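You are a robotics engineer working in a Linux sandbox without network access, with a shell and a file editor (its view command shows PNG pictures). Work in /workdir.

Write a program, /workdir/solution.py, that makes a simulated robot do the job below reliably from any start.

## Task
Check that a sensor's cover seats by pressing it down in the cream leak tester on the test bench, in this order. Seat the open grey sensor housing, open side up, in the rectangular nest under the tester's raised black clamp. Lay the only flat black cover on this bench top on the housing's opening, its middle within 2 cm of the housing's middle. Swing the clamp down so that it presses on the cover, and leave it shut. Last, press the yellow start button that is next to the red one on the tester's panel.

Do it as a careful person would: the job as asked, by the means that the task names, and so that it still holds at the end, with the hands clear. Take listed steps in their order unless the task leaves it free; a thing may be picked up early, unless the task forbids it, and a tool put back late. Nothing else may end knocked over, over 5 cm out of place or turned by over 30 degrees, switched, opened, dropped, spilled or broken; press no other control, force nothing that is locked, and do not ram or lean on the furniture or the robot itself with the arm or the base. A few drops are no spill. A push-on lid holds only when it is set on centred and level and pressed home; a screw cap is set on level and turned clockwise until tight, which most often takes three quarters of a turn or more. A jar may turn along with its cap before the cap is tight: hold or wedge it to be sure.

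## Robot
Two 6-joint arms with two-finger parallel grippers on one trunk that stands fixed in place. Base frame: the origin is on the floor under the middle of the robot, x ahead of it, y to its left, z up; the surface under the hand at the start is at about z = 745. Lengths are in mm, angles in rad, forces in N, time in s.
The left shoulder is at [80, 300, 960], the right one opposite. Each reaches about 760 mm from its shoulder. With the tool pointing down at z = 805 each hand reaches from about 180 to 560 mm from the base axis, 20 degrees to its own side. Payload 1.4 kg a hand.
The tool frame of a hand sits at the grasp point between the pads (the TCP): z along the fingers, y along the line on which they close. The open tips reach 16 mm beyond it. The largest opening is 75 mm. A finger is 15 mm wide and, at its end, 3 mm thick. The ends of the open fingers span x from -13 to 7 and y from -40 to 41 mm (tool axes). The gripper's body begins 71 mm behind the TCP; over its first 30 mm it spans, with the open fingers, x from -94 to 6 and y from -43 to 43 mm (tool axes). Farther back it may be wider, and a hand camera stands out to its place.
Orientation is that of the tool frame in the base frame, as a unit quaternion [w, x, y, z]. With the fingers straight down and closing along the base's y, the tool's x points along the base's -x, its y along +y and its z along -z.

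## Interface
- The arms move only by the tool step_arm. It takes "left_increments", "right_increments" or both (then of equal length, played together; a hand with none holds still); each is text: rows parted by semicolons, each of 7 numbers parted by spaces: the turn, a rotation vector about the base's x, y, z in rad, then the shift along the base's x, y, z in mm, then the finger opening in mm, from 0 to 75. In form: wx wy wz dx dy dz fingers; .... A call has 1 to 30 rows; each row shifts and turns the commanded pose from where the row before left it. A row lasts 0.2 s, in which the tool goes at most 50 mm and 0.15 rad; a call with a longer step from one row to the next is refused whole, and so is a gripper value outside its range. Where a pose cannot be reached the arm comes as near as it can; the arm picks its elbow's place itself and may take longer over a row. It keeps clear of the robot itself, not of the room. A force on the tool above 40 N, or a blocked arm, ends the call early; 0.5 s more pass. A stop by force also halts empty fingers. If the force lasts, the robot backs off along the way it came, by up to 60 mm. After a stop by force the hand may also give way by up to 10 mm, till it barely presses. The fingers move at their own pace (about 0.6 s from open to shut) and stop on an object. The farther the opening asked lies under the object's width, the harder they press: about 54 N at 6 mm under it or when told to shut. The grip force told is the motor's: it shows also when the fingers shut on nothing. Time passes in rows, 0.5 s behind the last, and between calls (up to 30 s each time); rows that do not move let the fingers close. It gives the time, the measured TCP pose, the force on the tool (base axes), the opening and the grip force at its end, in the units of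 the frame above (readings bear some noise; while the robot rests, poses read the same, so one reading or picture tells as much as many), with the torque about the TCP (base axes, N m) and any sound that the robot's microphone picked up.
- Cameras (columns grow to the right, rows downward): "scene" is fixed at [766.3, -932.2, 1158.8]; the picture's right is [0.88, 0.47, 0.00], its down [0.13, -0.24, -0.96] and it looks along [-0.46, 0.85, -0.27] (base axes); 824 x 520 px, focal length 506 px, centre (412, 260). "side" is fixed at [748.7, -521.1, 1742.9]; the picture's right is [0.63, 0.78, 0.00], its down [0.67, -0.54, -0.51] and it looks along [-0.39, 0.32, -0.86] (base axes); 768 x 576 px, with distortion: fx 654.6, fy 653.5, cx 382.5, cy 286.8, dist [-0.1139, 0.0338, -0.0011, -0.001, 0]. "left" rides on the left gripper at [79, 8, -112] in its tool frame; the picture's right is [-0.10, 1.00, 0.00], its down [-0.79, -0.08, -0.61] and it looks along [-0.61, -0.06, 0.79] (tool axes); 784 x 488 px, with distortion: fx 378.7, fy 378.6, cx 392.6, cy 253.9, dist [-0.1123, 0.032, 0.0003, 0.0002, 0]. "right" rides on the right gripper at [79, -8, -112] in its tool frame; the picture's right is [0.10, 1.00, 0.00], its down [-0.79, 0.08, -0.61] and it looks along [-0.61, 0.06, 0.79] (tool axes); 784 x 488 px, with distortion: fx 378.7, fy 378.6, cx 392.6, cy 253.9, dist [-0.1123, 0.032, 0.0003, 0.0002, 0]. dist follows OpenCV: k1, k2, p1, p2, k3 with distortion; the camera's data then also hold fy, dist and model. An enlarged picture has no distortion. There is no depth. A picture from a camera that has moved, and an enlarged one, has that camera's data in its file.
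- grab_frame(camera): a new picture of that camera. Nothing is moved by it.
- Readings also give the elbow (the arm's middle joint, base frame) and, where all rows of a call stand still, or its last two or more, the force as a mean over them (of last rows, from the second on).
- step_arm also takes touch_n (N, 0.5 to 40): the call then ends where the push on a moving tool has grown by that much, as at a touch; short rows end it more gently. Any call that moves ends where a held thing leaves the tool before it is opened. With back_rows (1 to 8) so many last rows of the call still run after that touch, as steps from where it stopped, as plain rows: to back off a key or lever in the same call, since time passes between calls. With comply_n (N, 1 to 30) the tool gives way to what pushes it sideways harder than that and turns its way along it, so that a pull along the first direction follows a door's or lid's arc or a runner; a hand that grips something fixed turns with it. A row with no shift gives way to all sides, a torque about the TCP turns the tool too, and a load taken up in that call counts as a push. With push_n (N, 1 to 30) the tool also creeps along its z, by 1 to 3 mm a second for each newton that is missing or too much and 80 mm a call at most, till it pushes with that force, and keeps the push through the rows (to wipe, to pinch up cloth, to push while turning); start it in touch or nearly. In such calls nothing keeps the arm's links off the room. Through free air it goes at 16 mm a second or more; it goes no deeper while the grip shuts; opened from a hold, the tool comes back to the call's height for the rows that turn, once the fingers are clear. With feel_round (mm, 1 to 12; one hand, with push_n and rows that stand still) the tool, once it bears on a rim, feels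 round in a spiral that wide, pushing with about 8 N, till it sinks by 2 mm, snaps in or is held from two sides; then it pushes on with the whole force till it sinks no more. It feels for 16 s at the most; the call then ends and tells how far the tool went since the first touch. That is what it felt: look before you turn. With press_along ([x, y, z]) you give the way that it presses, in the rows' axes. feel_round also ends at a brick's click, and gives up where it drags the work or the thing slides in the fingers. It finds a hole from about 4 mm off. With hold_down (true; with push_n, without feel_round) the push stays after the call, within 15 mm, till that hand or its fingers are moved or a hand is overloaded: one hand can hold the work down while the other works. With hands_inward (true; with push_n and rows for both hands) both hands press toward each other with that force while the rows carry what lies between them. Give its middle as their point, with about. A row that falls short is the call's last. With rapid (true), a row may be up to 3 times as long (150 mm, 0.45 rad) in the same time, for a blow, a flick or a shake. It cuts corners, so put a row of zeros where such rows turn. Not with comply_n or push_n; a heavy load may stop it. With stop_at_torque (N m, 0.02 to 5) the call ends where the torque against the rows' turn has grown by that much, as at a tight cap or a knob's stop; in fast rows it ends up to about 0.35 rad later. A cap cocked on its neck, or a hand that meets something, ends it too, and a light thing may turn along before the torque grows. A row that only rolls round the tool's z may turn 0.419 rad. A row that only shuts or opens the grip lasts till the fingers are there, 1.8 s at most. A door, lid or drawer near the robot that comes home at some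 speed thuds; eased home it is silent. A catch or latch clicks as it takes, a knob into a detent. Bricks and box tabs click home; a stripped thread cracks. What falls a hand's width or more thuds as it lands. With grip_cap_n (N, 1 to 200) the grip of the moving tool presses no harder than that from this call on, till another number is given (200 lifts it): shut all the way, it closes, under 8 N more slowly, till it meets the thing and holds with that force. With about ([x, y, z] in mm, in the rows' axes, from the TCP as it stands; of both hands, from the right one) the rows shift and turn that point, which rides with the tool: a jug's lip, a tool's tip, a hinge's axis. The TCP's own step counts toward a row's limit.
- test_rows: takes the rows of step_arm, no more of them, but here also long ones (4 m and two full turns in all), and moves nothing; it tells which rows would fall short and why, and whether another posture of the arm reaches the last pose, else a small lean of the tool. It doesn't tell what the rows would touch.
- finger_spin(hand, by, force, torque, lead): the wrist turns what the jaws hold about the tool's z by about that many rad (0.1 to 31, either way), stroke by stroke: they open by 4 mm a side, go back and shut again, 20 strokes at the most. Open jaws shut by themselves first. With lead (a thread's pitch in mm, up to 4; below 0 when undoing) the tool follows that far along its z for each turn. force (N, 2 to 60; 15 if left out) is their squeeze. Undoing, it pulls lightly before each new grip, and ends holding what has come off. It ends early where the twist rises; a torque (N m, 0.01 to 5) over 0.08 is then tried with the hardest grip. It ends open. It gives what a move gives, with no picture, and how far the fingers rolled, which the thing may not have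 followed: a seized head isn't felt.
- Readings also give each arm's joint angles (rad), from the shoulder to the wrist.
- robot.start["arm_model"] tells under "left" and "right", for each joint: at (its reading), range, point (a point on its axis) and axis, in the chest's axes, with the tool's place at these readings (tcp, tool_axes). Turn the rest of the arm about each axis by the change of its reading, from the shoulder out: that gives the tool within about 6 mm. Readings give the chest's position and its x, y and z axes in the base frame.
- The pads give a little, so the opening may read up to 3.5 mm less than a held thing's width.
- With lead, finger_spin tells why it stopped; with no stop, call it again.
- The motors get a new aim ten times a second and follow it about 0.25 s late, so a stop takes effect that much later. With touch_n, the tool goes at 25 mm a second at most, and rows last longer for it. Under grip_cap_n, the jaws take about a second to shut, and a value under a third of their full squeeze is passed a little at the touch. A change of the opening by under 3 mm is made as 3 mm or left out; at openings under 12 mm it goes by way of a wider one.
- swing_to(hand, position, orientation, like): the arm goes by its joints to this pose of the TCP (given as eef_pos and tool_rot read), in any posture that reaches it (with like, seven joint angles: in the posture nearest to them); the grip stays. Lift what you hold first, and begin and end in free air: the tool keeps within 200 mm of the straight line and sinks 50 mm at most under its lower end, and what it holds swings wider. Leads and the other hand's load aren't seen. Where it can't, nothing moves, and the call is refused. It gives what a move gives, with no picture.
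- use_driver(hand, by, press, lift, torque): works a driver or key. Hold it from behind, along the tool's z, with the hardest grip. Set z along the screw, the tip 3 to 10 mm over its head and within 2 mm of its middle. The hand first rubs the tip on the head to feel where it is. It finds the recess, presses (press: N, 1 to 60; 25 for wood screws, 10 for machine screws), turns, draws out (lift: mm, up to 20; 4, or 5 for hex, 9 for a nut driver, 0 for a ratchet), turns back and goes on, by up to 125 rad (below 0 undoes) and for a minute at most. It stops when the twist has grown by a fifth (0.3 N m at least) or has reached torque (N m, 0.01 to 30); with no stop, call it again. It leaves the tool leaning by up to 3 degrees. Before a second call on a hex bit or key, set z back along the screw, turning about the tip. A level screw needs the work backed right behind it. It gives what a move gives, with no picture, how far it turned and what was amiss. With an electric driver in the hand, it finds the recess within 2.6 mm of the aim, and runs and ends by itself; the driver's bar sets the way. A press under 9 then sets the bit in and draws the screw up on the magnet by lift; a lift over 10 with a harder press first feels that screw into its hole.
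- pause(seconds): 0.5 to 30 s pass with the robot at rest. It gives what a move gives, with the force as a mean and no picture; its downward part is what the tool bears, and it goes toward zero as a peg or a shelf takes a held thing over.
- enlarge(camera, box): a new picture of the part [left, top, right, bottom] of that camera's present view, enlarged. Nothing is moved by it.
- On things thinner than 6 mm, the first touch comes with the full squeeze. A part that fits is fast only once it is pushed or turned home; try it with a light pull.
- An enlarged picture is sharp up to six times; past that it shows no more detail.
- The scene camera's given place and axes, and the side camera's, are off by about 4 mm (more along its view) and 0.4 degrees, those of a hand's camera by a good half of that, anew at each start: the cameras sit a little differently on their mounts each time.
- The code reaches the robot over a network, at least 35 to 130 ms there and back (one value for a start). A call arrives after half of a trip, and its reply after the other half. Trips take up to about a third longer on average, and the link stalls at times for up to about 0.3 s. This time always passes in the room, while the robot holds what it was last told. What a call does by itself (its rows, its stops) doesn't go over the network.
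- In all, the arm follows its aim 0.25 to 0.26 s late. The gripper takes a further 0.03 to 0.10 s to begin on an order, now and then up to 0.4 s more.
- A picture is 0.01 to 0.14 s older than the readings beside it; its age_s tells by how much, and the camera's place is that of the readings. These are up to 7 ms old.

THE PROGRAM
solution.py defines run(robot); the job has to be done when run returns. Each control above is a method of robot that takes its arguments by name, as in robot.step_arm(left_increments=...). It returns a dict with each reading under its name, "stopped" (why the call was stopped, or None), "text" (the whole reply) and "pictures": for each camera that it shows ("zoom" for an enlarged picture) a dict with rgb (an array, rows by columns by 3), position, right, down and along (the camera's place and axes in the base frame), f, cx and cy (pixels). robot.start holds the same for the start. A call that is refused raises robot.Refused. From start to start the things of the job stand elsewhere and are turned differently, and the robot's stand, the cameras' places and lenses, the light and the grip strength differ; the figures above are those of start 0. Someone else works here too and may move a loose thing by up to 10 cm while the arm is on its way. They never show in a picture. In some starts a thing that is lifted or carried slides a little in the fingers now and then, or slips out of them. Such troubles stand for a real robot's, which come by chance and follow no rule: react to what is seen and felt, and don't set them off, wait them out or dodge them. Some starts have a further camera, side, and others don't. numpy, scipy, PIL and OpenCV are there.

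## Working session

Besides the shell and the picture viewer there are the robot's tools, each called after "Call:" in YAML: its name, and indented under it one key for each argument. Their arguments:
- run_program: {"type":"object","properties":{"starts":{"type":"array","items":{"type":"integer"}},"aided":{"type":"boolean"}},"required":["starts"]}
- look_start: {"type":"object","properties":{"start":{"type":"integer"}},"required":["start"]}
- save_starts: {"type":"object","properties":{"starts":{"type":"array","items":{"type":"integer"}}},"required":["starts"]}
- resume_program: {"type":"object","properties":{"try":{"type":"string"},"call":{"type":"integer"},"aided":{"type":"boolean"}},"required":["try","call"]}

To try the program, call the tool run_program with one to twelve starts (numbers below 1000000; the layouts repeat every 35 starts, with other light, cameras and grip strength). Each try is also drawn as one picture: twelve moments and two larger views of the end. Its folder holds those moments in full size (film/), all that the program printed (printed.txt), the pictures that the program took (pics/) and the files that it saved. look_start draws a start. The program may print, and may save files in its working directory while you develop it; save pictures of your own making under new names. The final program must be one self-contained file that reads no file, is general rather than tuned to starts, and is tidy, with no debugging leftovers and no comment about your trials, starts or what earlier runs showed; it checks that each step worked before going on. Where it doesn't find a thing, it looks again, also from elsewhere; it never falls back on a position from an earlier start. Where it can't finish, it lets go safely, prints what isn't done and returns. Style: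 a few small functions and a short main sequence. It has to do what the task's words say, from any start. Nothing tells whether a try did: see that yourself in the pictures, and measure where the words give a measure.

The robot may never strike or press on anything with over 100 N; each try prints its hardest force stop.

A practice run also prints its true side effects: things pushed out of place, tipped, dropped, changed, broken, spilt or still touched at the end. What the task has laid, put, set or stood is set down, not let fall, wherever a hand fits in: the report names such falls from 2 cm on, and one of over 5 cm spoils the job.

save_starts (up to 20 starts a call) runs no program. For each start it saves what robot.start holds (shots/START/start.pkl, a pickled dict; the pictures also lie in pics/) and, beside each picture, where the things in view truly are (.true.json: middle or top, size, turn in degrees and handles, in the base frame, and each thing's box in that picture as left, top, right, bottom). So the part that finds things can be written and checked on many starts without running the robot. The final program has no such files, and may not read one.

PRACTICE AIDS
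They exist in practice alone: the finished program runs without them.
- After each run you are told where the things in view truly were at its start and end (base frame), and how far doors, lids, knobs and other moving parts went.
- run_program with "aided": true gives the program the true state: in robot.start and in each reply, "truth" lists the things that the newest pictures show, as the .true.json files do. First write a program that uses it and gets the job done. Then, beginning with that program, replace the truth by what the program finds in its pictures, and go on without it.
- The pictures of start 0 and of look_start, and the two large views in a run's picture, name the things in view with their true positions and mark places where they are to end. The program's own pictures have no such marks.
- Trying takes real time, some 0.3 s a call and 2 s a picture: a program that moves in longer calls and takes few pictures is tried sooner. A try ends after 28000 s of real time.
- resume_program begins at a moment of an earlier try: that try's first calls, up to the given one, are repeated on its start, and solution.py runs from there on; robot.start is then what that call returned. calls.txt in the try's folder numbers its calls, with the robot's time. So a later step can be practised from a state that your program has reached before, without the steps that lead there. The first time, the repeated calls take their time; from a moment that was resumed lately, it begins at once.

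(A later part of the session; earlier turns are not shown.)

```bash
cd /workdir && wc -l dev/core.py && sed -n 1,420p dev/core.py
```

```text
1078 dev/core.py
"""Seat the sensor housing and its cover in the leak tester, shut the clamp and press start.

Everything is planned in the work frame. Its origin lies on the bench top under the middle of the
nest, x points toward the tester's panel, y to the left and z up. Lengths are in mm and poses are
4 x 4 matrices. The hand cameras find things by fitting edge models to their pictures, and each
picture of the tester's fixture also corrects what the arm believes about its own joints.
"""
from contextlib import suppress
from itertools import combinations, product

import cv2
import numpy as np
from numpy.linalg import inv, norm
from scipy.spatial.transform import Rotation

DEGREE = np.pi / 180
TIP = 16            # how far the fingertips reach beyond the tool's origin
WIDE = 75           # largest opening of the fingers
WIDTH = 52          # width of the housing and the cover, across which both are gripped
BENCH_FRONT = -195
CARRY_HEIGHT = 46
LEAST_SEEN = 0.18   # share of a shape's edges that has to be in view
HALF_TURN = np.diag([-1.0, -1, 1, 1])
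GOOD_MATCH = 0.68   # share of those that the picture has to show


class Trouble(Exception):
    """The job cannot be carried on."""


# ------------------------------------------------------------------------------------ poses

def frame(shift=(0, 0, 0), turn=(0, 0, 0)):
    pose = np.eye(4)
    pose[:3, :3] = cv2.Rodrigues(np.array(turn, float))[0]
    pose[:3, 3] = shift
    return pose


def level(x, y, z, yaw=0):
    return frame((x, y, z), (0, 0, yaw * DEGREE))


def hand_at(point, yaw=0, pitch=0):
    """The pose with the fingertips at a point; with a pitch they lean away from the camera."""
    return level(*point, yaw) @ frame(turn=(0, np.pi - pitch * DEGREE, 0)) @ frame((0, 0, -TIP))


def shifted(pose, x=0, y=0, z=0):
    return frame((x, y, z)) @ pose


def nudged(pose, steps, pivot=None):
    """The pose after a step (shift and turn in work axes) about its origin or another pivot."""
    pivot = pose[:3, 3] if pivot is None else pivot
    moves = np.tile(np.eye(4), steps.shape[:-1] + (1, 1))
    moves[..., :3, :3] = Rotation.from_rotvec(steps[..., 3:]).as_matrix()
    moves[..., :3, 3] = pivot + steps[..., :3] - moves[..., :3, :3] @ pivot
    return moves @ pose


def step_to(goal, pose):
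    turn = cv2.Rodrigues(goal[:3, :3] @ pose[:3, :3].T)[0].ravel()
    return np.r_[goal[:3, 3] - pose[:3, 3], turn]


def apply(pose, points):
    return points @ pose[:3, :3].T + pose[:3, 3]


def tips(hand):
    return apply(hand, np.array([0, 0, TIP]))


def tilt(pose):
    return np.arccos(min(1, pose[2, 2])) / DEGREE


def doubts(shift, turn, axes=np.eye(4)):
    """The covariance of a step, from its spreads in mm and in degrees along a pose's axes."""
    spread = np.kron(np.eye(2), axes[:3, :3]) * np.r_[np.ones(3) * shift, np.ones(3) * turn * DEGREE]
    return spread @ spread.T


# ------------------------------------------------------------------------------------ shapes

def block(x, y, z):
    """A box given by its extent along each axis, as its lowest and highest corner."""
    return np.array([x, y, z], float).T


def rectangle(x, y, z):
    corners = np.array([(x[0], y[0], z), (x[1], y[0], z), (x[1], y[1], z), (x[0], y[1], z)], float)
    return list(zip(corners, np.roll(corners, -1, axis=0)))


def uprights(x, y, z):
    return [(np.array([a, b, z[0]]), np.array([a, b, z[1]])) for a in x for b in y]


def ring(radius):
    turns = np.linspace(0, 2 * np.pi, 21)
    return radius * np.c_[np.cos(turns), np.sin(turns), 0 * turns]


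def box_edges(box):
    x, y, z = box.T
    return rectangle(x, y, z[0]) + rectangle(x, y, z[1]) + uprights(x, y, z)


def walls(outer, inner, z):
    (a, b), (c, d) = outer, inner
    return [block((-a, -c), (-b, b), z), block((c, a), (-b, b), z),
            block((-a, a), (-b, -d), z), block((-a, a), (d, b), z)]


def sampled(edges, spacing):
    """Points along the edges, each with the direction of its edge."""
    samples = []
    for start, end in edges:
        count = max(2, int(norm(end - start) / spacing))
        samples += [(start + (end - start) * (i + 0.5) / count, (end - start) / norm(end - start))
                    for i in range(count)]
    return np.array(samples, np.float32)


class Shape:
    """A thing as the camera knows it: its top outline, its other edges and its solid boxes.

    A plain thing is so dark that of its edges only the silhouette and the marks show.
    """

    def __init__(self, name, outline, edges, solids, spacing, plain=False, marks=()):
        self.name, self.solids, self.plain = name, np.array(solids), plain
        self.outline = sampled(outline, 3 * spacing)
        self.edges = sampled(outline + edges + list(marks), spacing)
        self.faint = plain & (np.arange(len(self.edges)) < len(sampled(outline + edges, spacing)))
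        self.height = self.solids[:, 1, 2].max()


LONG, SHORT = (-36, 36), (-26, 26)
PLATE = block((-91, 128.5), (-100, 100), (0, 22))
NEST = block((-38.1, 38.1), (-59.4, 59.4), (22, 36.2))
RECESS = (-30.2, 30.2), (-52, 52)
POST = block((71.6, 99.4), (-30, 30), (22, 73))
RAISED_CLAMP = [block((74, 98), (-23, 23), (71, 190)), block((50, 80), (-33, 33), (142, 190))]
NEIGHBOURS = [block((180, 500), (-290, 85), (0, 600)),          # the tester's cabinet
              block((15, 300), (145, 405), (0, 60)), block((45, 300), (145, 405), (0, 100)),
              block((75, 300), (125, 420), (0, 245)),           # parts bins and their shelf
              block((-85, 300), (415, 750), (0, 85)), block((0, 300), (450, 700), (0, 600))]  # press
FURNITURE = np.array([PLATE, NEST, POST] + RAISED_CLAMP + NEIGHBOURS)
FLOOR = 30          # height of the nest's floor

FIXTURE = Shape(
    "fixture",
    rectangle(*PLATE.T[:2], 22) + rectangle(*NEST.T[:2], 36.2),
    rectangle(*PLATE.T[:2], 2.2) + rectangle(*NEST.T[:2], 22) + box_edges(POST)
    + rectangle(*RECESS, 36.2) + rectangle(*RECESS, FLOOR),
    [PLATE, POST] + RAISED_CLAMP + NEIGHBOURS + walls((38.1, 59.4), (30.2, 52), (22, 36.2)), 4)
HOUSING = Shape(
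    "housing",
    rectangle(LONG, SHORT, 22),
    rectangle((-33, 33), (-23, 23), 22) + rectangle((-33, 33), (-23, 23), 3)
    + rectangle(LONG, SHORT, 0) + uprights(LONG, SHORT, (0, 22)),
    walls((36, 26), (33, 23), (0, 22)) + [block(LONG, SHORT, (0, 3)),
                                          block((-48, -36), (-11, 11), (0, 17)),
                                          block((36, 48), (-11, 11), (0, 17))], 2.5)
DOT = np.array([24, -16, 3])    # the middle of the white vent on the cover
COVER = Shape(
    "cover", rectangle(LONG, SHORT, 3), rectangle(LONG, SHORT, 0),
    [block(LONG, SHORT, (0, 3))], 2.5, plain=True, marks=list(zip(DOT + ring(4), DOT + ring(4)[1:])))

PAD = block((-106, -65), (-32, 32), (-26, -3.6))    # these three as seen from the clamp's hinge
LEVER = block((-104, 0), (-22, 22), (-4, 5))
HANDLE = block((-102, -88), (-7.5, 7.5), (5, 44))
CLAMP = Shape("clamp", box_edges(PAD), box_edges(LEVER) + box_edges(HANDLE),
              [PAD, LEVER, HANDLE], 3, plain=True)
RAISED = 85
PANEL = 178         # x of the buttons' faces


def clamp_at(angle):
    return frame((85, 0, 81), (0, angle * DEGREE, 0))


def hand_pieces(opening):
    """The hand as convex pieces in the tool frame: first those that its own camera can see."""
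    def piece(*corners):
        return np.array(corners, float)

    seen = [piece(*product((7, -30), (-opening / 2 - 25, -opening / 2 + 35), (-62, -72))),
            piece(*product((2, -30), (-45, 45), (-69, -85)))]
    for side in (-1, 1):
        mirror, shift = np.array([1, side, 1]), np.array([0, opening / 2, 0])
        knuckle = [(7, 8, -12), (7, 0, -12), (-26, 0, -12), (-26, 5, -12)]
        seen += [(piece(*knuckle, *product((7, -7), (0, 3), (TIP,))) + shift) * mirror,
                 (piece(*knuckle, (7, 25, -50), (7, 25, -71), (7, 0, -71), (-55, 0, -50),
                        (-55, 25, -71)) + shift) * mirror]
    unseen = [piece(*product((-94, 6), (-43, 43), (-71, -88))),
              piece(*product((-76, -12), (-32, 32), (-88, -190))),
              piece(*product((66, 102), (-22, 22), (-104, -138)))]
    return seen, unseen


def fingers(opening):
    """The silhouette that the fingers show to their own camera."""
    rim = np.array([(9.8, 18.35, -48), (7.85, 6.25, -13.6), (6.3, 2.35, 15.7), (5.15, 0, 16.25),
                    (-5.3, 0, 16.15), (-17.95, 0, 1.8), (-40.3, 0, -33)]) + (0, opening / 2, 0)
    edges = [edge for side in (rim, rim * (1, -1, 1)) for edge in zip(side, side[1:])]
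    return Shape("fingers", edges, [], [block((-94, 6), (-43, 43), (-101, -71))], 2)


def hand_points(opening):
    seen, unseen = hand_pieces(opening)
    return np.array([a + (b - a) * share for piece in seen + unseen
                     for a, b in combinations(piece, 2) for share in (0, 1 / 3, 2 / 3, 1)])


def clearance(points, boxes=FURNITURE):
    """The least gap between the points and the boxes; below zero where they overlap."""
    gaps = np.maximum(boxes[:, None, 0] - points, points - boxes[:, None, 1])
    return (norm(np.maximum(gaps, 0), axis=2) + np.minimum(gaps.max(axis=2), 0)).min()


def blocked(points, eye, boxes, behind=False):
    """Which points have a box between them and the eye or, where asked for, behind them."""
    ray = eye - points + 1e-6
    ends = (boxes[:, :, None] + np.array([0.3, -0.3])[:, None, None] - points) / ray
    enter, leave = ends.min(axis=1).max(axis=2), ends.max(axis=1).min(axis=2)
    return ((enter < leave) & ((leave > 0) | behind) & (enter < 1)).any(axis=0)


# ------------------------------------------------------------------------------------ vision

def camera_pose(shot):
    u, _, vt = np.linalg.svd(np.array([shot["right"], shot["down"], shot["along"]]).T)
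    pose = frame(shot["position"])
    pose[:3, :3] = u @ vt
    return pose


def lookup(image, pixels):
    pixels = np.asarray(pixels, np.float32)
    flat = pixels.reshape(len(pixels), -1, 2)
    values = cv2.remap(image, flat, None, cv2.INTER_LINEAR, borderMode=cv2.BORDER_REPLICATE)
    return values.reshape(pixels.shape[:-1] + image.shape[2:])


class View:
    """A hand camera's picture, the pose it was taken from, and what stands in its way."""

    def __init__(self, shot, hand, mount, opening):
        self.shot, self.hand, self.mount, self.blockers = shot, hand, mount, []
        self.colour = cv2.GaussianBlur(shot["rgb"].astype(np.float32), (0, 0), 0.7)
        log = np.log(self.colour + 12)
        self.tones = np.dstack([log.mean(axis=2), 1.5 * (log[..., 1] - log[..., 0])])
        fingers = np.zeros(log.shape[:2], np.uint8)
        for piece in hand_pieces(opening)[0]:
            corners = self.lens(apply(inv(mount), piece)).astype(np.int32)
            cv2.fillPoly(fingers, [cv2.convexHull(corners)], 1)
        self.free = 1 - cv2.dilate(fingers, np.ones((15, 15), np.uint8)).astype(np.float32)
        self.free[:5] = self.free[-5:] = self.free[:, :5] = self.free[:, -5:] = 0

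    @property
    def camera(self):
        return self.hand @ self.mount

    def lens(self, points):
        """Pixels of points given in the camera's frame."""
        shot, depth = self.shot, np.maximum(points[..., 2], 10)
        k1, k2, p1, p2, k3 = (float(k) for k in shot.get("dist", np.zeros(5)))
        x, y = np.clip(points[..., 0] / depth, -3, 3), np.clip(points[..., 1] / depth, -3, 3)
        r2 = x * x + y * y
        gain = 1 + r2 * (k1 + r2 * (k2 + r2 * k3))
        u = x * gain + 2 * p1 * x * y + p2 * (r2 + 2 * x * x)
        v = y * gain + 2 * p2 * x * y + p1 * (r2 + 2 * y * y)
        return np.stack([shot["cx"] + shot["f"] * u, shot["cy"] + shot.get("fy", shot["f"]) * v], -1)

    def pixels(self, points):
        return self.lens(apply(inv(self.camera), points))

    def traces(self, samples, poses):
        """Pixels and unit normals of edge samples, for each of the poses of their shape."""
        into = (inv(self.camera) @ poses).astype(np.float32)
        turn = np.swapaxes(into[..., :3, :3], -1, -2)
        points = samples[:, 0] @ turn + into[..., None, :3, 3]
        pixels = self.lens(points)
        along = self.lens(points + samples[:, 1] @ turn) - pixels
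        along /= norm(along, axis=-1, keepdims=True) + 1e-6
        return pixels, np.stack([along[..., 1], -along[..., 0]], -1)

    def visible(self, shape, pose):
        """The edge samples of a shape that the picture should show."""
        own, eye = shape.edges[:, 0], self.camera[:3, 3]
        points = apply(pose, own)
        seen = lookup(self.free, self.pixels(points)) > 0.9
        seen &= ~blocked(own, apply(inv(pose), eye), shape.solids, shape.faint)
        for other, place in self.blockers:
            if other is not shape:
                seen &= ~blocked(apply(inv(place), points), apply(inv(place), eye), other.solids)
        return shape.edges[seen]

    def slopes(self, blur):
        smooth = cv2.GaussianBlur(self.tones, (0, 0), blur)
        return np.dstack([cv2.Sobel(smooth, -1, 1, 0), cv2.Sobel(smooth, -1, 0, 1)]) * (blur / 8)


def edge_match(view, slopes, samples, poses):
    """For each pose, how well the picture's edges run along the samples, from 0 to 1."""
    pixels, normals = view.traces(samples, poses)
    slope, nx, ny = lookup(slopes, pixels), normals[..., :1], normals[..., 1:]
    across = norm(slope[..., :2] * nx + slope[..., 2:] * ny, axis=-1)
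    along = norm(slope[..., :2] * ny - slope[..., 2:] * nx, axis=-1)
    strength = np.maximum(across - along, 0)
    free = lookup(view.free, pixels)
    return (free * strength / (strength + 0.04) + (1 - free) * 0.3).mean(axis=-1)


def nearest_edges(view, pixels, normals, radius):
    """How far along each normal the nearest clear edge lies, and whether there is one."""
    places = np.arange(-radius - 1, radius + 1.01, 0.5)
    tangents = normals[:, ::-1] * (1, -1)
    patch = (pixels[:, None, None] + normals[:, None, None] * places[:, None, None]
             + tangents[:, None, None] * np.arange(-2, 3)[:, None])
    profile = lookup(view.colour, patch).mean(axis=2)
    rise = norm(profile[:, 2:] - profile[:, :-2], axis=2) / norm(profile.mean(axis=1) + 12, axis=1)[:, None]
    before, here, after = rise[:, :-2], rise[:, 1:-1], rise[:, 2:]
    at = places[2:-2] + 0.25 * (before - after) / np.minimum(before + after - 2 * here, -1e-6)
    peak = (here >= after) & (here > before) & (here > 0.025)
    merit = peak * np.minimum(here, 0.15) * np.exp(-0.5 * (np.clip(at, -50, 50) / (0.6 * radius)) ** 2)
    best = np.arange(len(pixels)), merit.argmax(axis=1)
    return np.where(peak[best], at[best], 0), peak[best]


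def sift(view, samples, pose, doubt, pivot):
    """Try many steps from a pose at random; returns the few that match the picture best."""
    samples = samples[np.linspace(0, len(samples) - 1, 100).astype(int)]
    random = np.random.default_rng(0)

    def draw(count):
        return random.multivariate_normal(np.zeros(6), doubt, count)

    def score(steps, blur):
        return edge_match(view, view.slopes(blur), samples, nudged(pose, steps, pivot))

    steps = draw(6000) * random.choice((0.5, 1, 2), (6000, 1))
    steps = steps[np.argsort(-score(steps, 4))[:24]]
    for blur, size in ((3, 0.3), (3, 0.2), (2, 0.12), (2, 0.07)):
        trials = steps[:, None] + np.r_[np.zeros((1, 6)), draw(79) * size]
        scores = score(trials.reshape(-1, 6), blur).reshape(len(steps), -1)
        steps = trials[np.arange(len(steps)), scores.argmax(axis=1)]
    return steps[np.argsort(-scores.max(axis=1))[:3]]


def refine(view, shape, pose, doubt, pivot, step):
    """Draw a shape's edges onto the nearest edges in the picture, beginning with a step."""
    prior = inv(4 * doubt)
    for radius in (6, 4, 3, 2, 2):
        now = nudged(pose, step, pivot)
        samples = view.visible(shape, now)
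        if len(samples) < LEAST_SEEN * len(shape.edges):
            return step, doubt, 0.0
        pixels, normals = view.traces(samples, now)
        away, found = nearest_edges(view, pixels, normals, radius)
        points = apply(now, samples[:, 0].astype(float))
        moves = list(np.eye(3)) + [np.cross(axis, points - pivot - step[:3]) for axis in np.eye(3)]
        flows = [view.pixels(points + move * 1e-3) - view.pixels(points) for move in moves]
        slope, change = (np.array(flows) * normals).sum(axis=2).T * 1e3, np.zeros(6)
        for _ in range(5):
            weight = found / (1 + ((away - slope @ change) / (radius / 4)) ** 2) / 1.5 ** 2
            firmness = slope.T @ (weight[:, None] * slope) + prior
            change = np.linalg.solve(firmness, slope.T @ (weight * away) - prior @ step)
        step = step + change
    share = (found & (abs(away - slope @ change) < 1)).mean()
    return step, inv(firmness), share - 0.01 * step @ prior @ step


def fit(view, shape, pose, doubt, pivot=None):
    """Fit a shape near a pose that is known up to the covariance doubt.

    Returns the fitted pose, its covariance and the share of its edges that were found.
    """
    pivot = pose[:3, 3] if pivot is None else pivot
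    samples = view.visible(shape, pose)
    if len(samples) < LEAST_SEEN * len(shape.edges) / 2:
        return pose, doubt, 0.0
    fits = [refine(view, shape, pose, doubt, pivot, step)
            for step in (np.zeros(6), *sift(view, samples, pose, doubt, pivot))]
    step, left, quality = max(fits, key=lambda result: result[2])
    return nudged(pose, step, pivot), left, quality


def true_mount(shot, mount, opening):
    """The camera's pose on the hand, corrected by where its picture shows the fingers."""
    view = View(shot, np.eye(4), mount, opening)
    view.free[:] = 1
    doubt = doubts((1.5, 1.5, 3), 0.25, mount)
    pose, _, quality = fit(view, fingers(opening), np.eye(4), doubt, mount[:3, 3])
    return inv(pose) @ mount if quality > GOOD_MATCH else mount


def is_mat(colour):
    return (colour[..., 1] > 1.35 * colour[..., 0]) & (colour[..., 1] > colour[..., 2])


def likely_poses(view, shape, places, yaws, count):
    """The level poses at distinct places whose outline matches the picture best."""
    pixels = view.pixels(places + (0, 0, shape.outline[:, 0, 2].max()))
    places = places[(lookup(view.free, pixels[None])[0] > 0.5)
                    & ~is_mat(lookup(view.colour, pixels[None])[0])]
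    if not len(places):
        return []
    blur = np.clip(900 / np.median(norm(places - view.camera[:3, 3], axis=1)), 2, 4)
    slopes, poses, scores = view.slopes(blur), [], []
    for yaw in yaws:
        poses.append(np.tile(level(0, 0, 0, yaw), (len(places), 1, 1)))
        poses[-1][:, :3, 3] = places
        scores.append(edge_match(view, slopes, shape.outline, poses[-1]))
    poses, scores, best = np.concatenate(poses), np.concatenate(scores), []
    while len(best) < count and scores.max() > 0.35:
```

```bash
cd /workdir && sed -n 420,800p dev/core.py
```

```text
    while len(best) < count and scores.max() > 0.35:
        best.append(poses[scores.argmax()])
        scores[norm(poses[:, :2, 3] - best[-1][:2, 3], axis=1) < 12] = 0
    return best


def onto_dot(view, guess):
    """A guess of the cover's pose, shifted onto the white dot that shows nearby, else None."""
    shifts = np.array(list(product(range(-20, 21), range(-20, 21), [0])), float)
    pixels = view.pixels(apply(guess, DOT + shifts[:, None] + np.r_[ring(1.5), ring(7.5)]))
    inner, outer = np.split(lookup(view.tones, pixels)[..., 0], 2, axis=1)
    contrast = inner.min(axis=1) - np.percentile(outer, 85, axis=1)
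    contrast *= lookup(view.free, pixels).mean(axis=1) > 0.7
    dot = (contrast > contrast.max() / 2) & (norm(shifts - shifts[contrast.argmax()], axis=1) < 7)
    return guess @ frame(shifts[dot].mean(axis=0)) if contrast.max() > 0.5 else None


def match(view, part, guess, likely, possible=None):
    """The part's pose near a guess and the quality of the match, or None and 0.

    The likely covariance is tried first; a pose that is just possible has to match clearly better.
    """
    guess = onto_dot(view, guess) if part is COVER else guess
    if guess is None:
        return None, 0
    pivot = apply(guess, DOT * (part is COVER))
    pose, _, quality = fit(view, part, guess, likely, pivot)
    if possible is not None and quality < 0.9:
        other, _, better = fit(view, part, guess, possible, pivot)
        if better - 0.1 > quality:
            pose, quality = other, better
    return (pose, quality) if quality > GOOD_MATCH else (None, 0)


def support(x, y):
    """The height of what lies under points of the bench."""
    def over(box):
        return (box[0, 0] < x) & (x < box[1, 0]) & (box[0, 1] < y) & (y < box[1, 1])
    return np.select([over(NEST), over(PLATE)], [FLOOR + 3, PLATE[1, 2]], 0)


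def is_near_fixture(pose):
    return clearance(pose[None, :3, 3], PLATE[None]) < 50


def spot(view, part, *guesses):
    """The part's pose if the picture shows it lying near one of the guesses, else None."""
    aside = 1.5 if part is COVER else 8
    flat, leaning = doubts((aside, aside, 2), (0.7, 0.7, 6)), doubts(aside / 2 + 3, 7)
    found = [match(view, part, guess, flat, leaning if is_near_fixture(guess) else None)
             for guess in guesses]
    return max(found, key=lambda result: result[1], default=(None, 0))[0]


def find(view, part):
    """The part's pose wherever on the bench the picture shows it, else None."""
    x, y = np.array(list(product(range(-215, 160, 4), range(-480, 440, 4))), float).T
    places = np.c_[x, y, support(x, y)]
    places = places[~blocked(places + (0, 0, part.height), view.camera[:3, 3], FURNITURE[2:])]
    guesses = likely_poses(view, part, places, range(0, 180, 6), 8)
    return spot(view, part, *guesses, *(guess @ HALF_TURN for guess in guesses if part is COVER))


def clamp_angle(view):
    """The angle at which the clamp's silhouette matches the picture best."""
    slopes = view.slopes(1.5)

    def score(angle):
        samples = view.visible(CLAMP, clamp_at(angle))
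        return edge_match(view, slopes, samples, clamp_at(angle)) if len(samples) > 30 else 0
    return max(np.arange(0, RAISED + 1, 1.0), key=score)


def buttons(view, mask):
    """The places on the panel of the round patches in a mask that have a button's size."""
    y, z = np.meshgrid(np.arange(-150, 100), np.arange(170, 340))
    places = np.dstack([np.full(y.shape, PANEL), y, z]).astype(float)
    pixels = view.pixels(places)
    patches = (lookup(mask.astype(np.float32), pixels) * lookup(view.free, pixels) > 0.5)
    count, labels = cv2.connectedComponents(patches.astype(np.uint8))
    spots = [places[labels == label] for label in range(1, count)]
    return [spot.mean(axis=0) for spot in spots
            if len(spot) > 150 and (np.ptp(spot, axis=0)[1:] < 36).all()]


def start_button(view):
    """The middle of the yellow button that is next to a red one, else None."""
    r, g, b = np.moveaxis(view.colour, 2, 0)
    reds = buttons(view, (r > 1.9 * g) & (r > 50))
    yellows = buttons(view, (b < 0.5 * g) & (0.55 * r < g) & (g < 1.15 * r) & (r > 50))
    return next((yellow for yellow in yellows for red in reds
                 if norm(yellow - red) < 90 and abs(yellow[2] - red[2]) < 15), None)


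# ------------------------------------------------------------------------------------ arms

FRICTION = np.array([0.1, 0.45, 0.2, 0.15, 0.2, 0.2]) * DEGREE   # by which each joint trails
STIFFNESS = np.array([80, 80, 80, 10, 10, 10]) * 1000.0          # of each joint, in N mm per rad
LIMIT_MARGIN = np.array([3, 3, 26, 3, 3, 3]) * DEGREE
MISREADING = np.array([0.5, 0.7, 1, 3, 2, 2.5]) * DEGREE         # spread of each joint's offset
PLAY = doubts(2, 0.5)


class Arm:
    """One arm: where its hand truly is, and how to bring it to a pose in the work frame."""

    def __init__(self, robot, side):
        model = robot.start["arm_model"][side]
        chest = np.array(robot.start["chest position"])
        self.robot, self.side, self.reply = robot, side, robot.start
        self.real = [i for i, (low, high) in enumerate(model["range"]) if high > low]
        self.zero, limits, points, axes = (np.array(model[key], float)[self.real]
                                           for key in ("at", "range", "point", "axis"))
        self.limits, self.points, self.axes = limits.T, points + chest, axes / norm(axes, axis=1)[:, None]
        self.tool = frame(model["tcp"] + chest, cv2.Rodrigues(np.array(model["tool_axes"]).T)[0])
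        self.stand = frame((-520, 150, -745))               # the base frame in the work frame
        self.offsets, self.play = np.zeros(6), np.zeros(6)  # lasting and passing reading errors
        self.doubt = np.diag(np.r_[MISREADING, 200, 200, 4, 1.5 * DEGREE]) ** 2
        self.home = self.command = self.joints
        hand, slope = self.chain(self.joints)
        self.anchor = slope[:3]     # at the start the hand's place is read well despite the offsets
        shot = robot.start["pictures"][side]
        self.mount = true_mount(shot, inv(hand) @ camera_pose(shot), self.reading("gripper_width"))
        self.opening, self.load, self.held = WIDE, None, None
        self.surveyed = self.clicked = False

    def reading(self, name):
        return self.reply[f"{self.side}_{name}"]

    @property
    def joints(self):
        return np.array(self.reading("joint angles"))[self.real]

    @property
    def pose(self):
        return self.locate(self.joints)[0]

    def chain(self, joints, link=np.eye(4)):
        """The hand's pose at these joint angles, and how it changes with each of them."""
        points, axes = [], []
        for point, axis, angle in zip(self.points, self.axes, joints - self.zero):
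            points.append(apply(link, point))
            axes.append(link[:3, :3] @ axis)
            hinge = frame(turn=axis * angle)
            hinge[:3, 3] = point - hinge[:3, :3] @ point
            link = link @ hinge
        pose = link @ self.tool
        return pose, np.c_[np.cross(axes, pose[:3, 3] - points), axes].T

    def locate(self, joints):
        link = self.stand @ frame(-self.anchor @ self.offsets)
        pose, slope = self.chain(joints + self.offsets, link)
        return nudged(pose, self.play), slope

    def bearing(self, pose):
        """The direction from the shoulder to the hand, and the hand's yaw beside it."""
        x, y = (pose[:3, 3] - apply(self.stand, self.points[0]))[:2]
        direction, yaw = np.arctan2(y, x), np.arctan2(-pose[0, 1], pose[1, 1])
        return direction, (yaw - direction + np.pi) % (2 * np.pi) - np.pi

    def solve(self, goal, joints=None):
        """The joint angles that come nearest to a pose, and by how far they miss it."""
        if joints is None:
            direction, yaw = self.bearing(goal)
            joints = np.r_[direction, self.zero[1:5], -yaw]
        low, high = self.limits[0] + LIMIT_MARGIN, self.limits[1] - LIMIT_MARGIN
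        scale, joints = np.array([1, 1, 1, 150, 150, 150]), np.clip(joints, low, high)
        for _ in range(25):
            pose, slope = self.locate(joints)
            error, slope = step_to(goal, pose) * scale, slope * scale[:, None]
            for _ in range(2):
                change = np.linalg.solve(slope.T @ slope + 25 * np.eye(6), slope.T @ error)
                slope[:, np.where(change < 0, joints <= low, joints >= high)] = 0
            joints = np.clip(joints + change / max(1, abs(change).max() / 0.4), low, high)
            if abs(change).max() < 3e-4:
                break
        return joints, norm(error)

    def between(self, start, goal, pace):
        """Poses along a straight line, easing in and out and turning the way the wrist allows."""
        turn = sum(self.bearing(goal)) - sum(self.bearing(start))
        rest = step_to(nudged(goal, np.r_[np.zeros(5), -turn]), start)
        count = int(max(norm(rest[:3]), 250 * np.hypot(turn, norm(rest[3:]))) / pace) + 3
        shares = 0.5 - 0.5 * np.cos(np.pi * np.arange(1, count + 1) / count)
        return [nudged(nudged(start, rest * share), np.r_[np.zeros(5), turn * share]) for share in shares]

    def send(self, aims):
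        """Command these joint angles in turn. False if the robot stopped early."""
        rows = []
        for aim in np.clip(aims, *self.limits):
            step = step_to(self.chain(aim)[0], self.chain(self.command)[0])
            count = int(max(norm(step[:3]) / 45, norm(step[3:]) / 0.14)) + 1
            row = np.r_[step[3:] / count, step[:3] / count, self.opening]
            rows += [" ".join(f"{value:.5f}" for value in row)] * count
            self.command = aim
        for first in range(0, len(rows), 30):
            text = "; ".join(rows[first:first + 30])
            self.reply = self.robot.step_arm(**{self.side + "_increments": text})
            self.clicked |= "click" in self.reply["text"]
            if self.reply["stopped"] or "out of reach" in self.reply["text"]:
                self.halt()
                return False
        return True

    def halt(self):
        """Command the very pose that the arm is in, so that the command is known again."""
        self.command = self.joints
        with suppress(self.robot.Refused):
            self.reply = self.robot.swing_to(
                hand=self.side, position=self.reading("eef_pos"),
                orientation=self.reading("tool_rot"), like=self.reading("joint angles"))

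    def trace(self, path, pace):
        """The joint angles along a path, beginning with the present ones."""
        joints = [self.joints]
        for leg in zip((self.pose, *path), path):
            for pose in self.between(*leg, pace):
                joints.append(self.solve(pose, joints[-1])[0])
        return np.array(joints)

    def move(self, *path, pace=25):
        """Follow a path through free air, leading each joint that turns by its friction."""
        joints, lead, aims = self.trace(path, pace), self.command - self.joints, []
        span = np.ptp(joints, axis=0) / DEGREE
        most = np.where(span > 5, 1.5 * FRICTION, np.inf)
        for last, aim in zip(joints, joints[1:]):
            way = np.sign(aim - last) * (span > 0.6) * (abs(aim - last) > 0.03 * DEGREE)
            lead = np.where(way == 0, lead, way * np.clip(way * lead, FRICTION, most))
            aims.append(aim + lead)
        return self.send(aims + aims[-1:] * (2 if span.max() > 5 else 0))

    def push(self, *path, force=(0, 0, 0), pace=8):
        """Follow a path against a load, adding to the force that the joints bear already."""
        joints = self.trace(path, pace)[1:]
        strain = self.locate(joints[-1])[1][:3].T @ force / STIFFNESS
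        ramp = np.linspace(0, 1, len(joints) + 1)[1:, None]
        return self.send(joints + self.command - self.joints + ramp * strain)

    def settle(self, goal, within=1.5, tries=4, pace=10):
        """Move to a pose and correct until the readings agree with it."""
        for _ in range(tries):
            if norm(step_to(goal, self.pose) * (1, 1, 1, 60, 60, 60)) < within:
                break
            if not self.move(goal, pace=pace):
                return False
            if self.bears():
                break
        return True

    def bears(self):
        """Whether the hand, or what it holds, presses on something below."""
        return self.reading("ft_force")[2] > 7

    def relax(self):
        """Stop pressing: the soft joints would jump if what they press on gave way."""
        self.send([self.joints])

    def grip(self, opening):
        self.opening = opening
        return self.send([self.command] * 3)

    def snapshot(self):
        shot = self.robot.grab_frame(camera=self.side)["pictures"][self.side]
        return View(shot, self.pose, self.mount, self.reading("gripper_width"))

    def calibrate(self, view):
        """Correct the arm's model by where the picture shows the fixture, if it does."""
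        fixture, noise, quality = fit(view, FIXTURE, np.eye(4), doubts(4, 1), view.hand[:3, 3])
        if quality < GOOD_MATCH:
            return False
        seen, self.play = inv(fixture) @ view.hand, np.zeros(6)
        pose, slope = self.locate(self.joints)
        slope[:3] -= self.anchor
        slope = np.c_[slope, np.eye(6)[:, :3], np.r_[-pose[1, 3], pose[0, 3], 0, 0, 0, 1]]
        weights, miss = inv(slope @ self.doubt @ slope.T + PLAY + noise), step_to(seen, pose)
        gain = self.doubt @ slope.T @ weights
        change, self.doubt = gain @ miss, self.doubt - gain @ slope @ self.doubt
        self.offsets = self.offsets + change[:6]
        self.stand = frame(change[6:9], (0, 0, change[9])) @ self.stand
        view.hand = nudged(seen, -noise @ weights @ miss)
        self.play = step_to(view.hand, self.pose)
        return True

    def look(self, *blockers):
        view = self.snapshot()
        view.blockers = [(FIXTURE, np.eye(4)), *blockers]
        if self.load:
            view.blockers.append((self.load, view.hand @ self.held))
        view.calibrated = self.calibrate(view)
        return view

    def travel(self, goal):
        """Go to a pose, drawing back from the furniture on the way as far as it needs."""
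        start, points = self.pose, hand_points(self.opening)
        if self.load:
            points = np.r_[points, apply(self.held, self.load.outline[:, 0])]

        def cost(path):
            legs = zip([start] + path, path)
            poses = [pose for leg in legs for pose in self.between(*leg, 20)]
            return sum(1 + max(0, 20 - clearance(apply(pose, points))) ** 2 / 20 for pose in poses)

        paths = [[shifted(start, x=-a)] * (a > 0) + [shifted(goal, x=-b)] * (b > 0) + [goal]
                 for a, b in product((0, 45, 90), repeat=2)]
        return self.move(*min(paths, key=cost))

    def rest(self):
        """Withdraw to a little above and behind where the hand began."""
        place = shifted(self.locate(self.home)[0], x=-30, z=40)
        if norm(step_to(place, self.pose)[:3]) > 75:
            self.travel(place)


# ------------------------------------------------------------------------------------ planning

def opening_at(pose):
    """How wide the fingers may open round a part; there is little room under the clamp."""
    return WIDTH + 12 if is_near_fixture(pose) else WIDE


def grips(part):
    """Ways to hold a part across its width: their cost and the hand's pose in the part's frame."""
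    for pitch, yaw in product((0, 10, -10, 20, 30), (0, 180)):
        depth = (1 if part.plain else 11) + 7 * abs(np.sin(pitch * DEGREE))
        yield abs(pitch) * (2 if part.plain else 1), hand_at((0, 0, depth), yaw, pitch)


def effort(arm, pose, opening):
    """How awkward a pose is: near the joints' limits or the furniture, or out of reach."""
    joints, miss = arm.solve(pose)
    if miss > 1:
        return np.inf
    joints = np.array([joints, arm.solve(shifted(pose, z=45), joints)[0]])
    room = np.minimum(joints - arm.limits[0], arm.limits[1] - joints) - LIMIT_MARGIN
    gap = clearance(apply(pose, hand_points(opening)))
    return max(0, 15 - room.min() / DEGREE) + max(0, 15 - gap) + 10 * max(0, -gap)


def cheapest(options):
    return min(options, key=lambda option: option[0], default=(np.inf,))


def transfer(arm, pose, goal, ways):
    """The best way for an arm to take a part from a pose to a goal, either way round."""
    options = []
    for cost, grip in ways:
        cost += effort(arm, pose @ grip, opening_at(pose))
        if cost < np.inf:
            options += [(cost + effort(arm, end @ grip, WIDTH), arm, grip, end)
                        for end in (goal, goal @ HALF_TURN)]
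    return cheapest(options)


def relay(arms, part, pose, goal):
    """The best way to set a part down at a free place from which the right arm can finish."""
    takes = sorted(((cost + effort(arm, pose @ grip, opening_at(pose)), arm, grip)
                    for arm in arms for cost, grip in grips(part)), key=lambda take: take[0])[:3]
    options = []
    for x, y, yaw in product((-145, -110), range(0, 300, 35), range(0, 180, 20)):
        place = level(x, -y if part.plain else y, 0, yaw)
        outline = apply(place, part.outline[:, 0] * (1.35, 1.6, 0))
        if clearance(outline) < 12 or outline[:, 0].min() < BENCH_FRONT:
            continue
        onward = transfer(arms[0], place, goal, list(grips(part))[:2])[0]
        onward += norm(place[:2, 3] - pose[:2, 3]) / 40
        options += [(onward + cost + effort(arm, end @ grip, WIDE), arm, grip, end)
                    for cost, arm, grip in takes if onward + cost < np.inf
                    for end in (place, place @ HALF_TURN)]
    return cheapest(options)


def plan(arms, part, pose, goal):
    """The arm, the grip and the place for the next move of a part toward its goal."""
    best = transfer(arms[0], pose, goal, grips(part))
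    if best[0] > 35:
        cost, *way = relay(arms, part, pose, goal)
        best = cheapest([best, (cost + 20, *way)])
    if best[0] == np.inf:
        raise Trouble(f"the {part.name} is out of reach")
    return best[1:]
```

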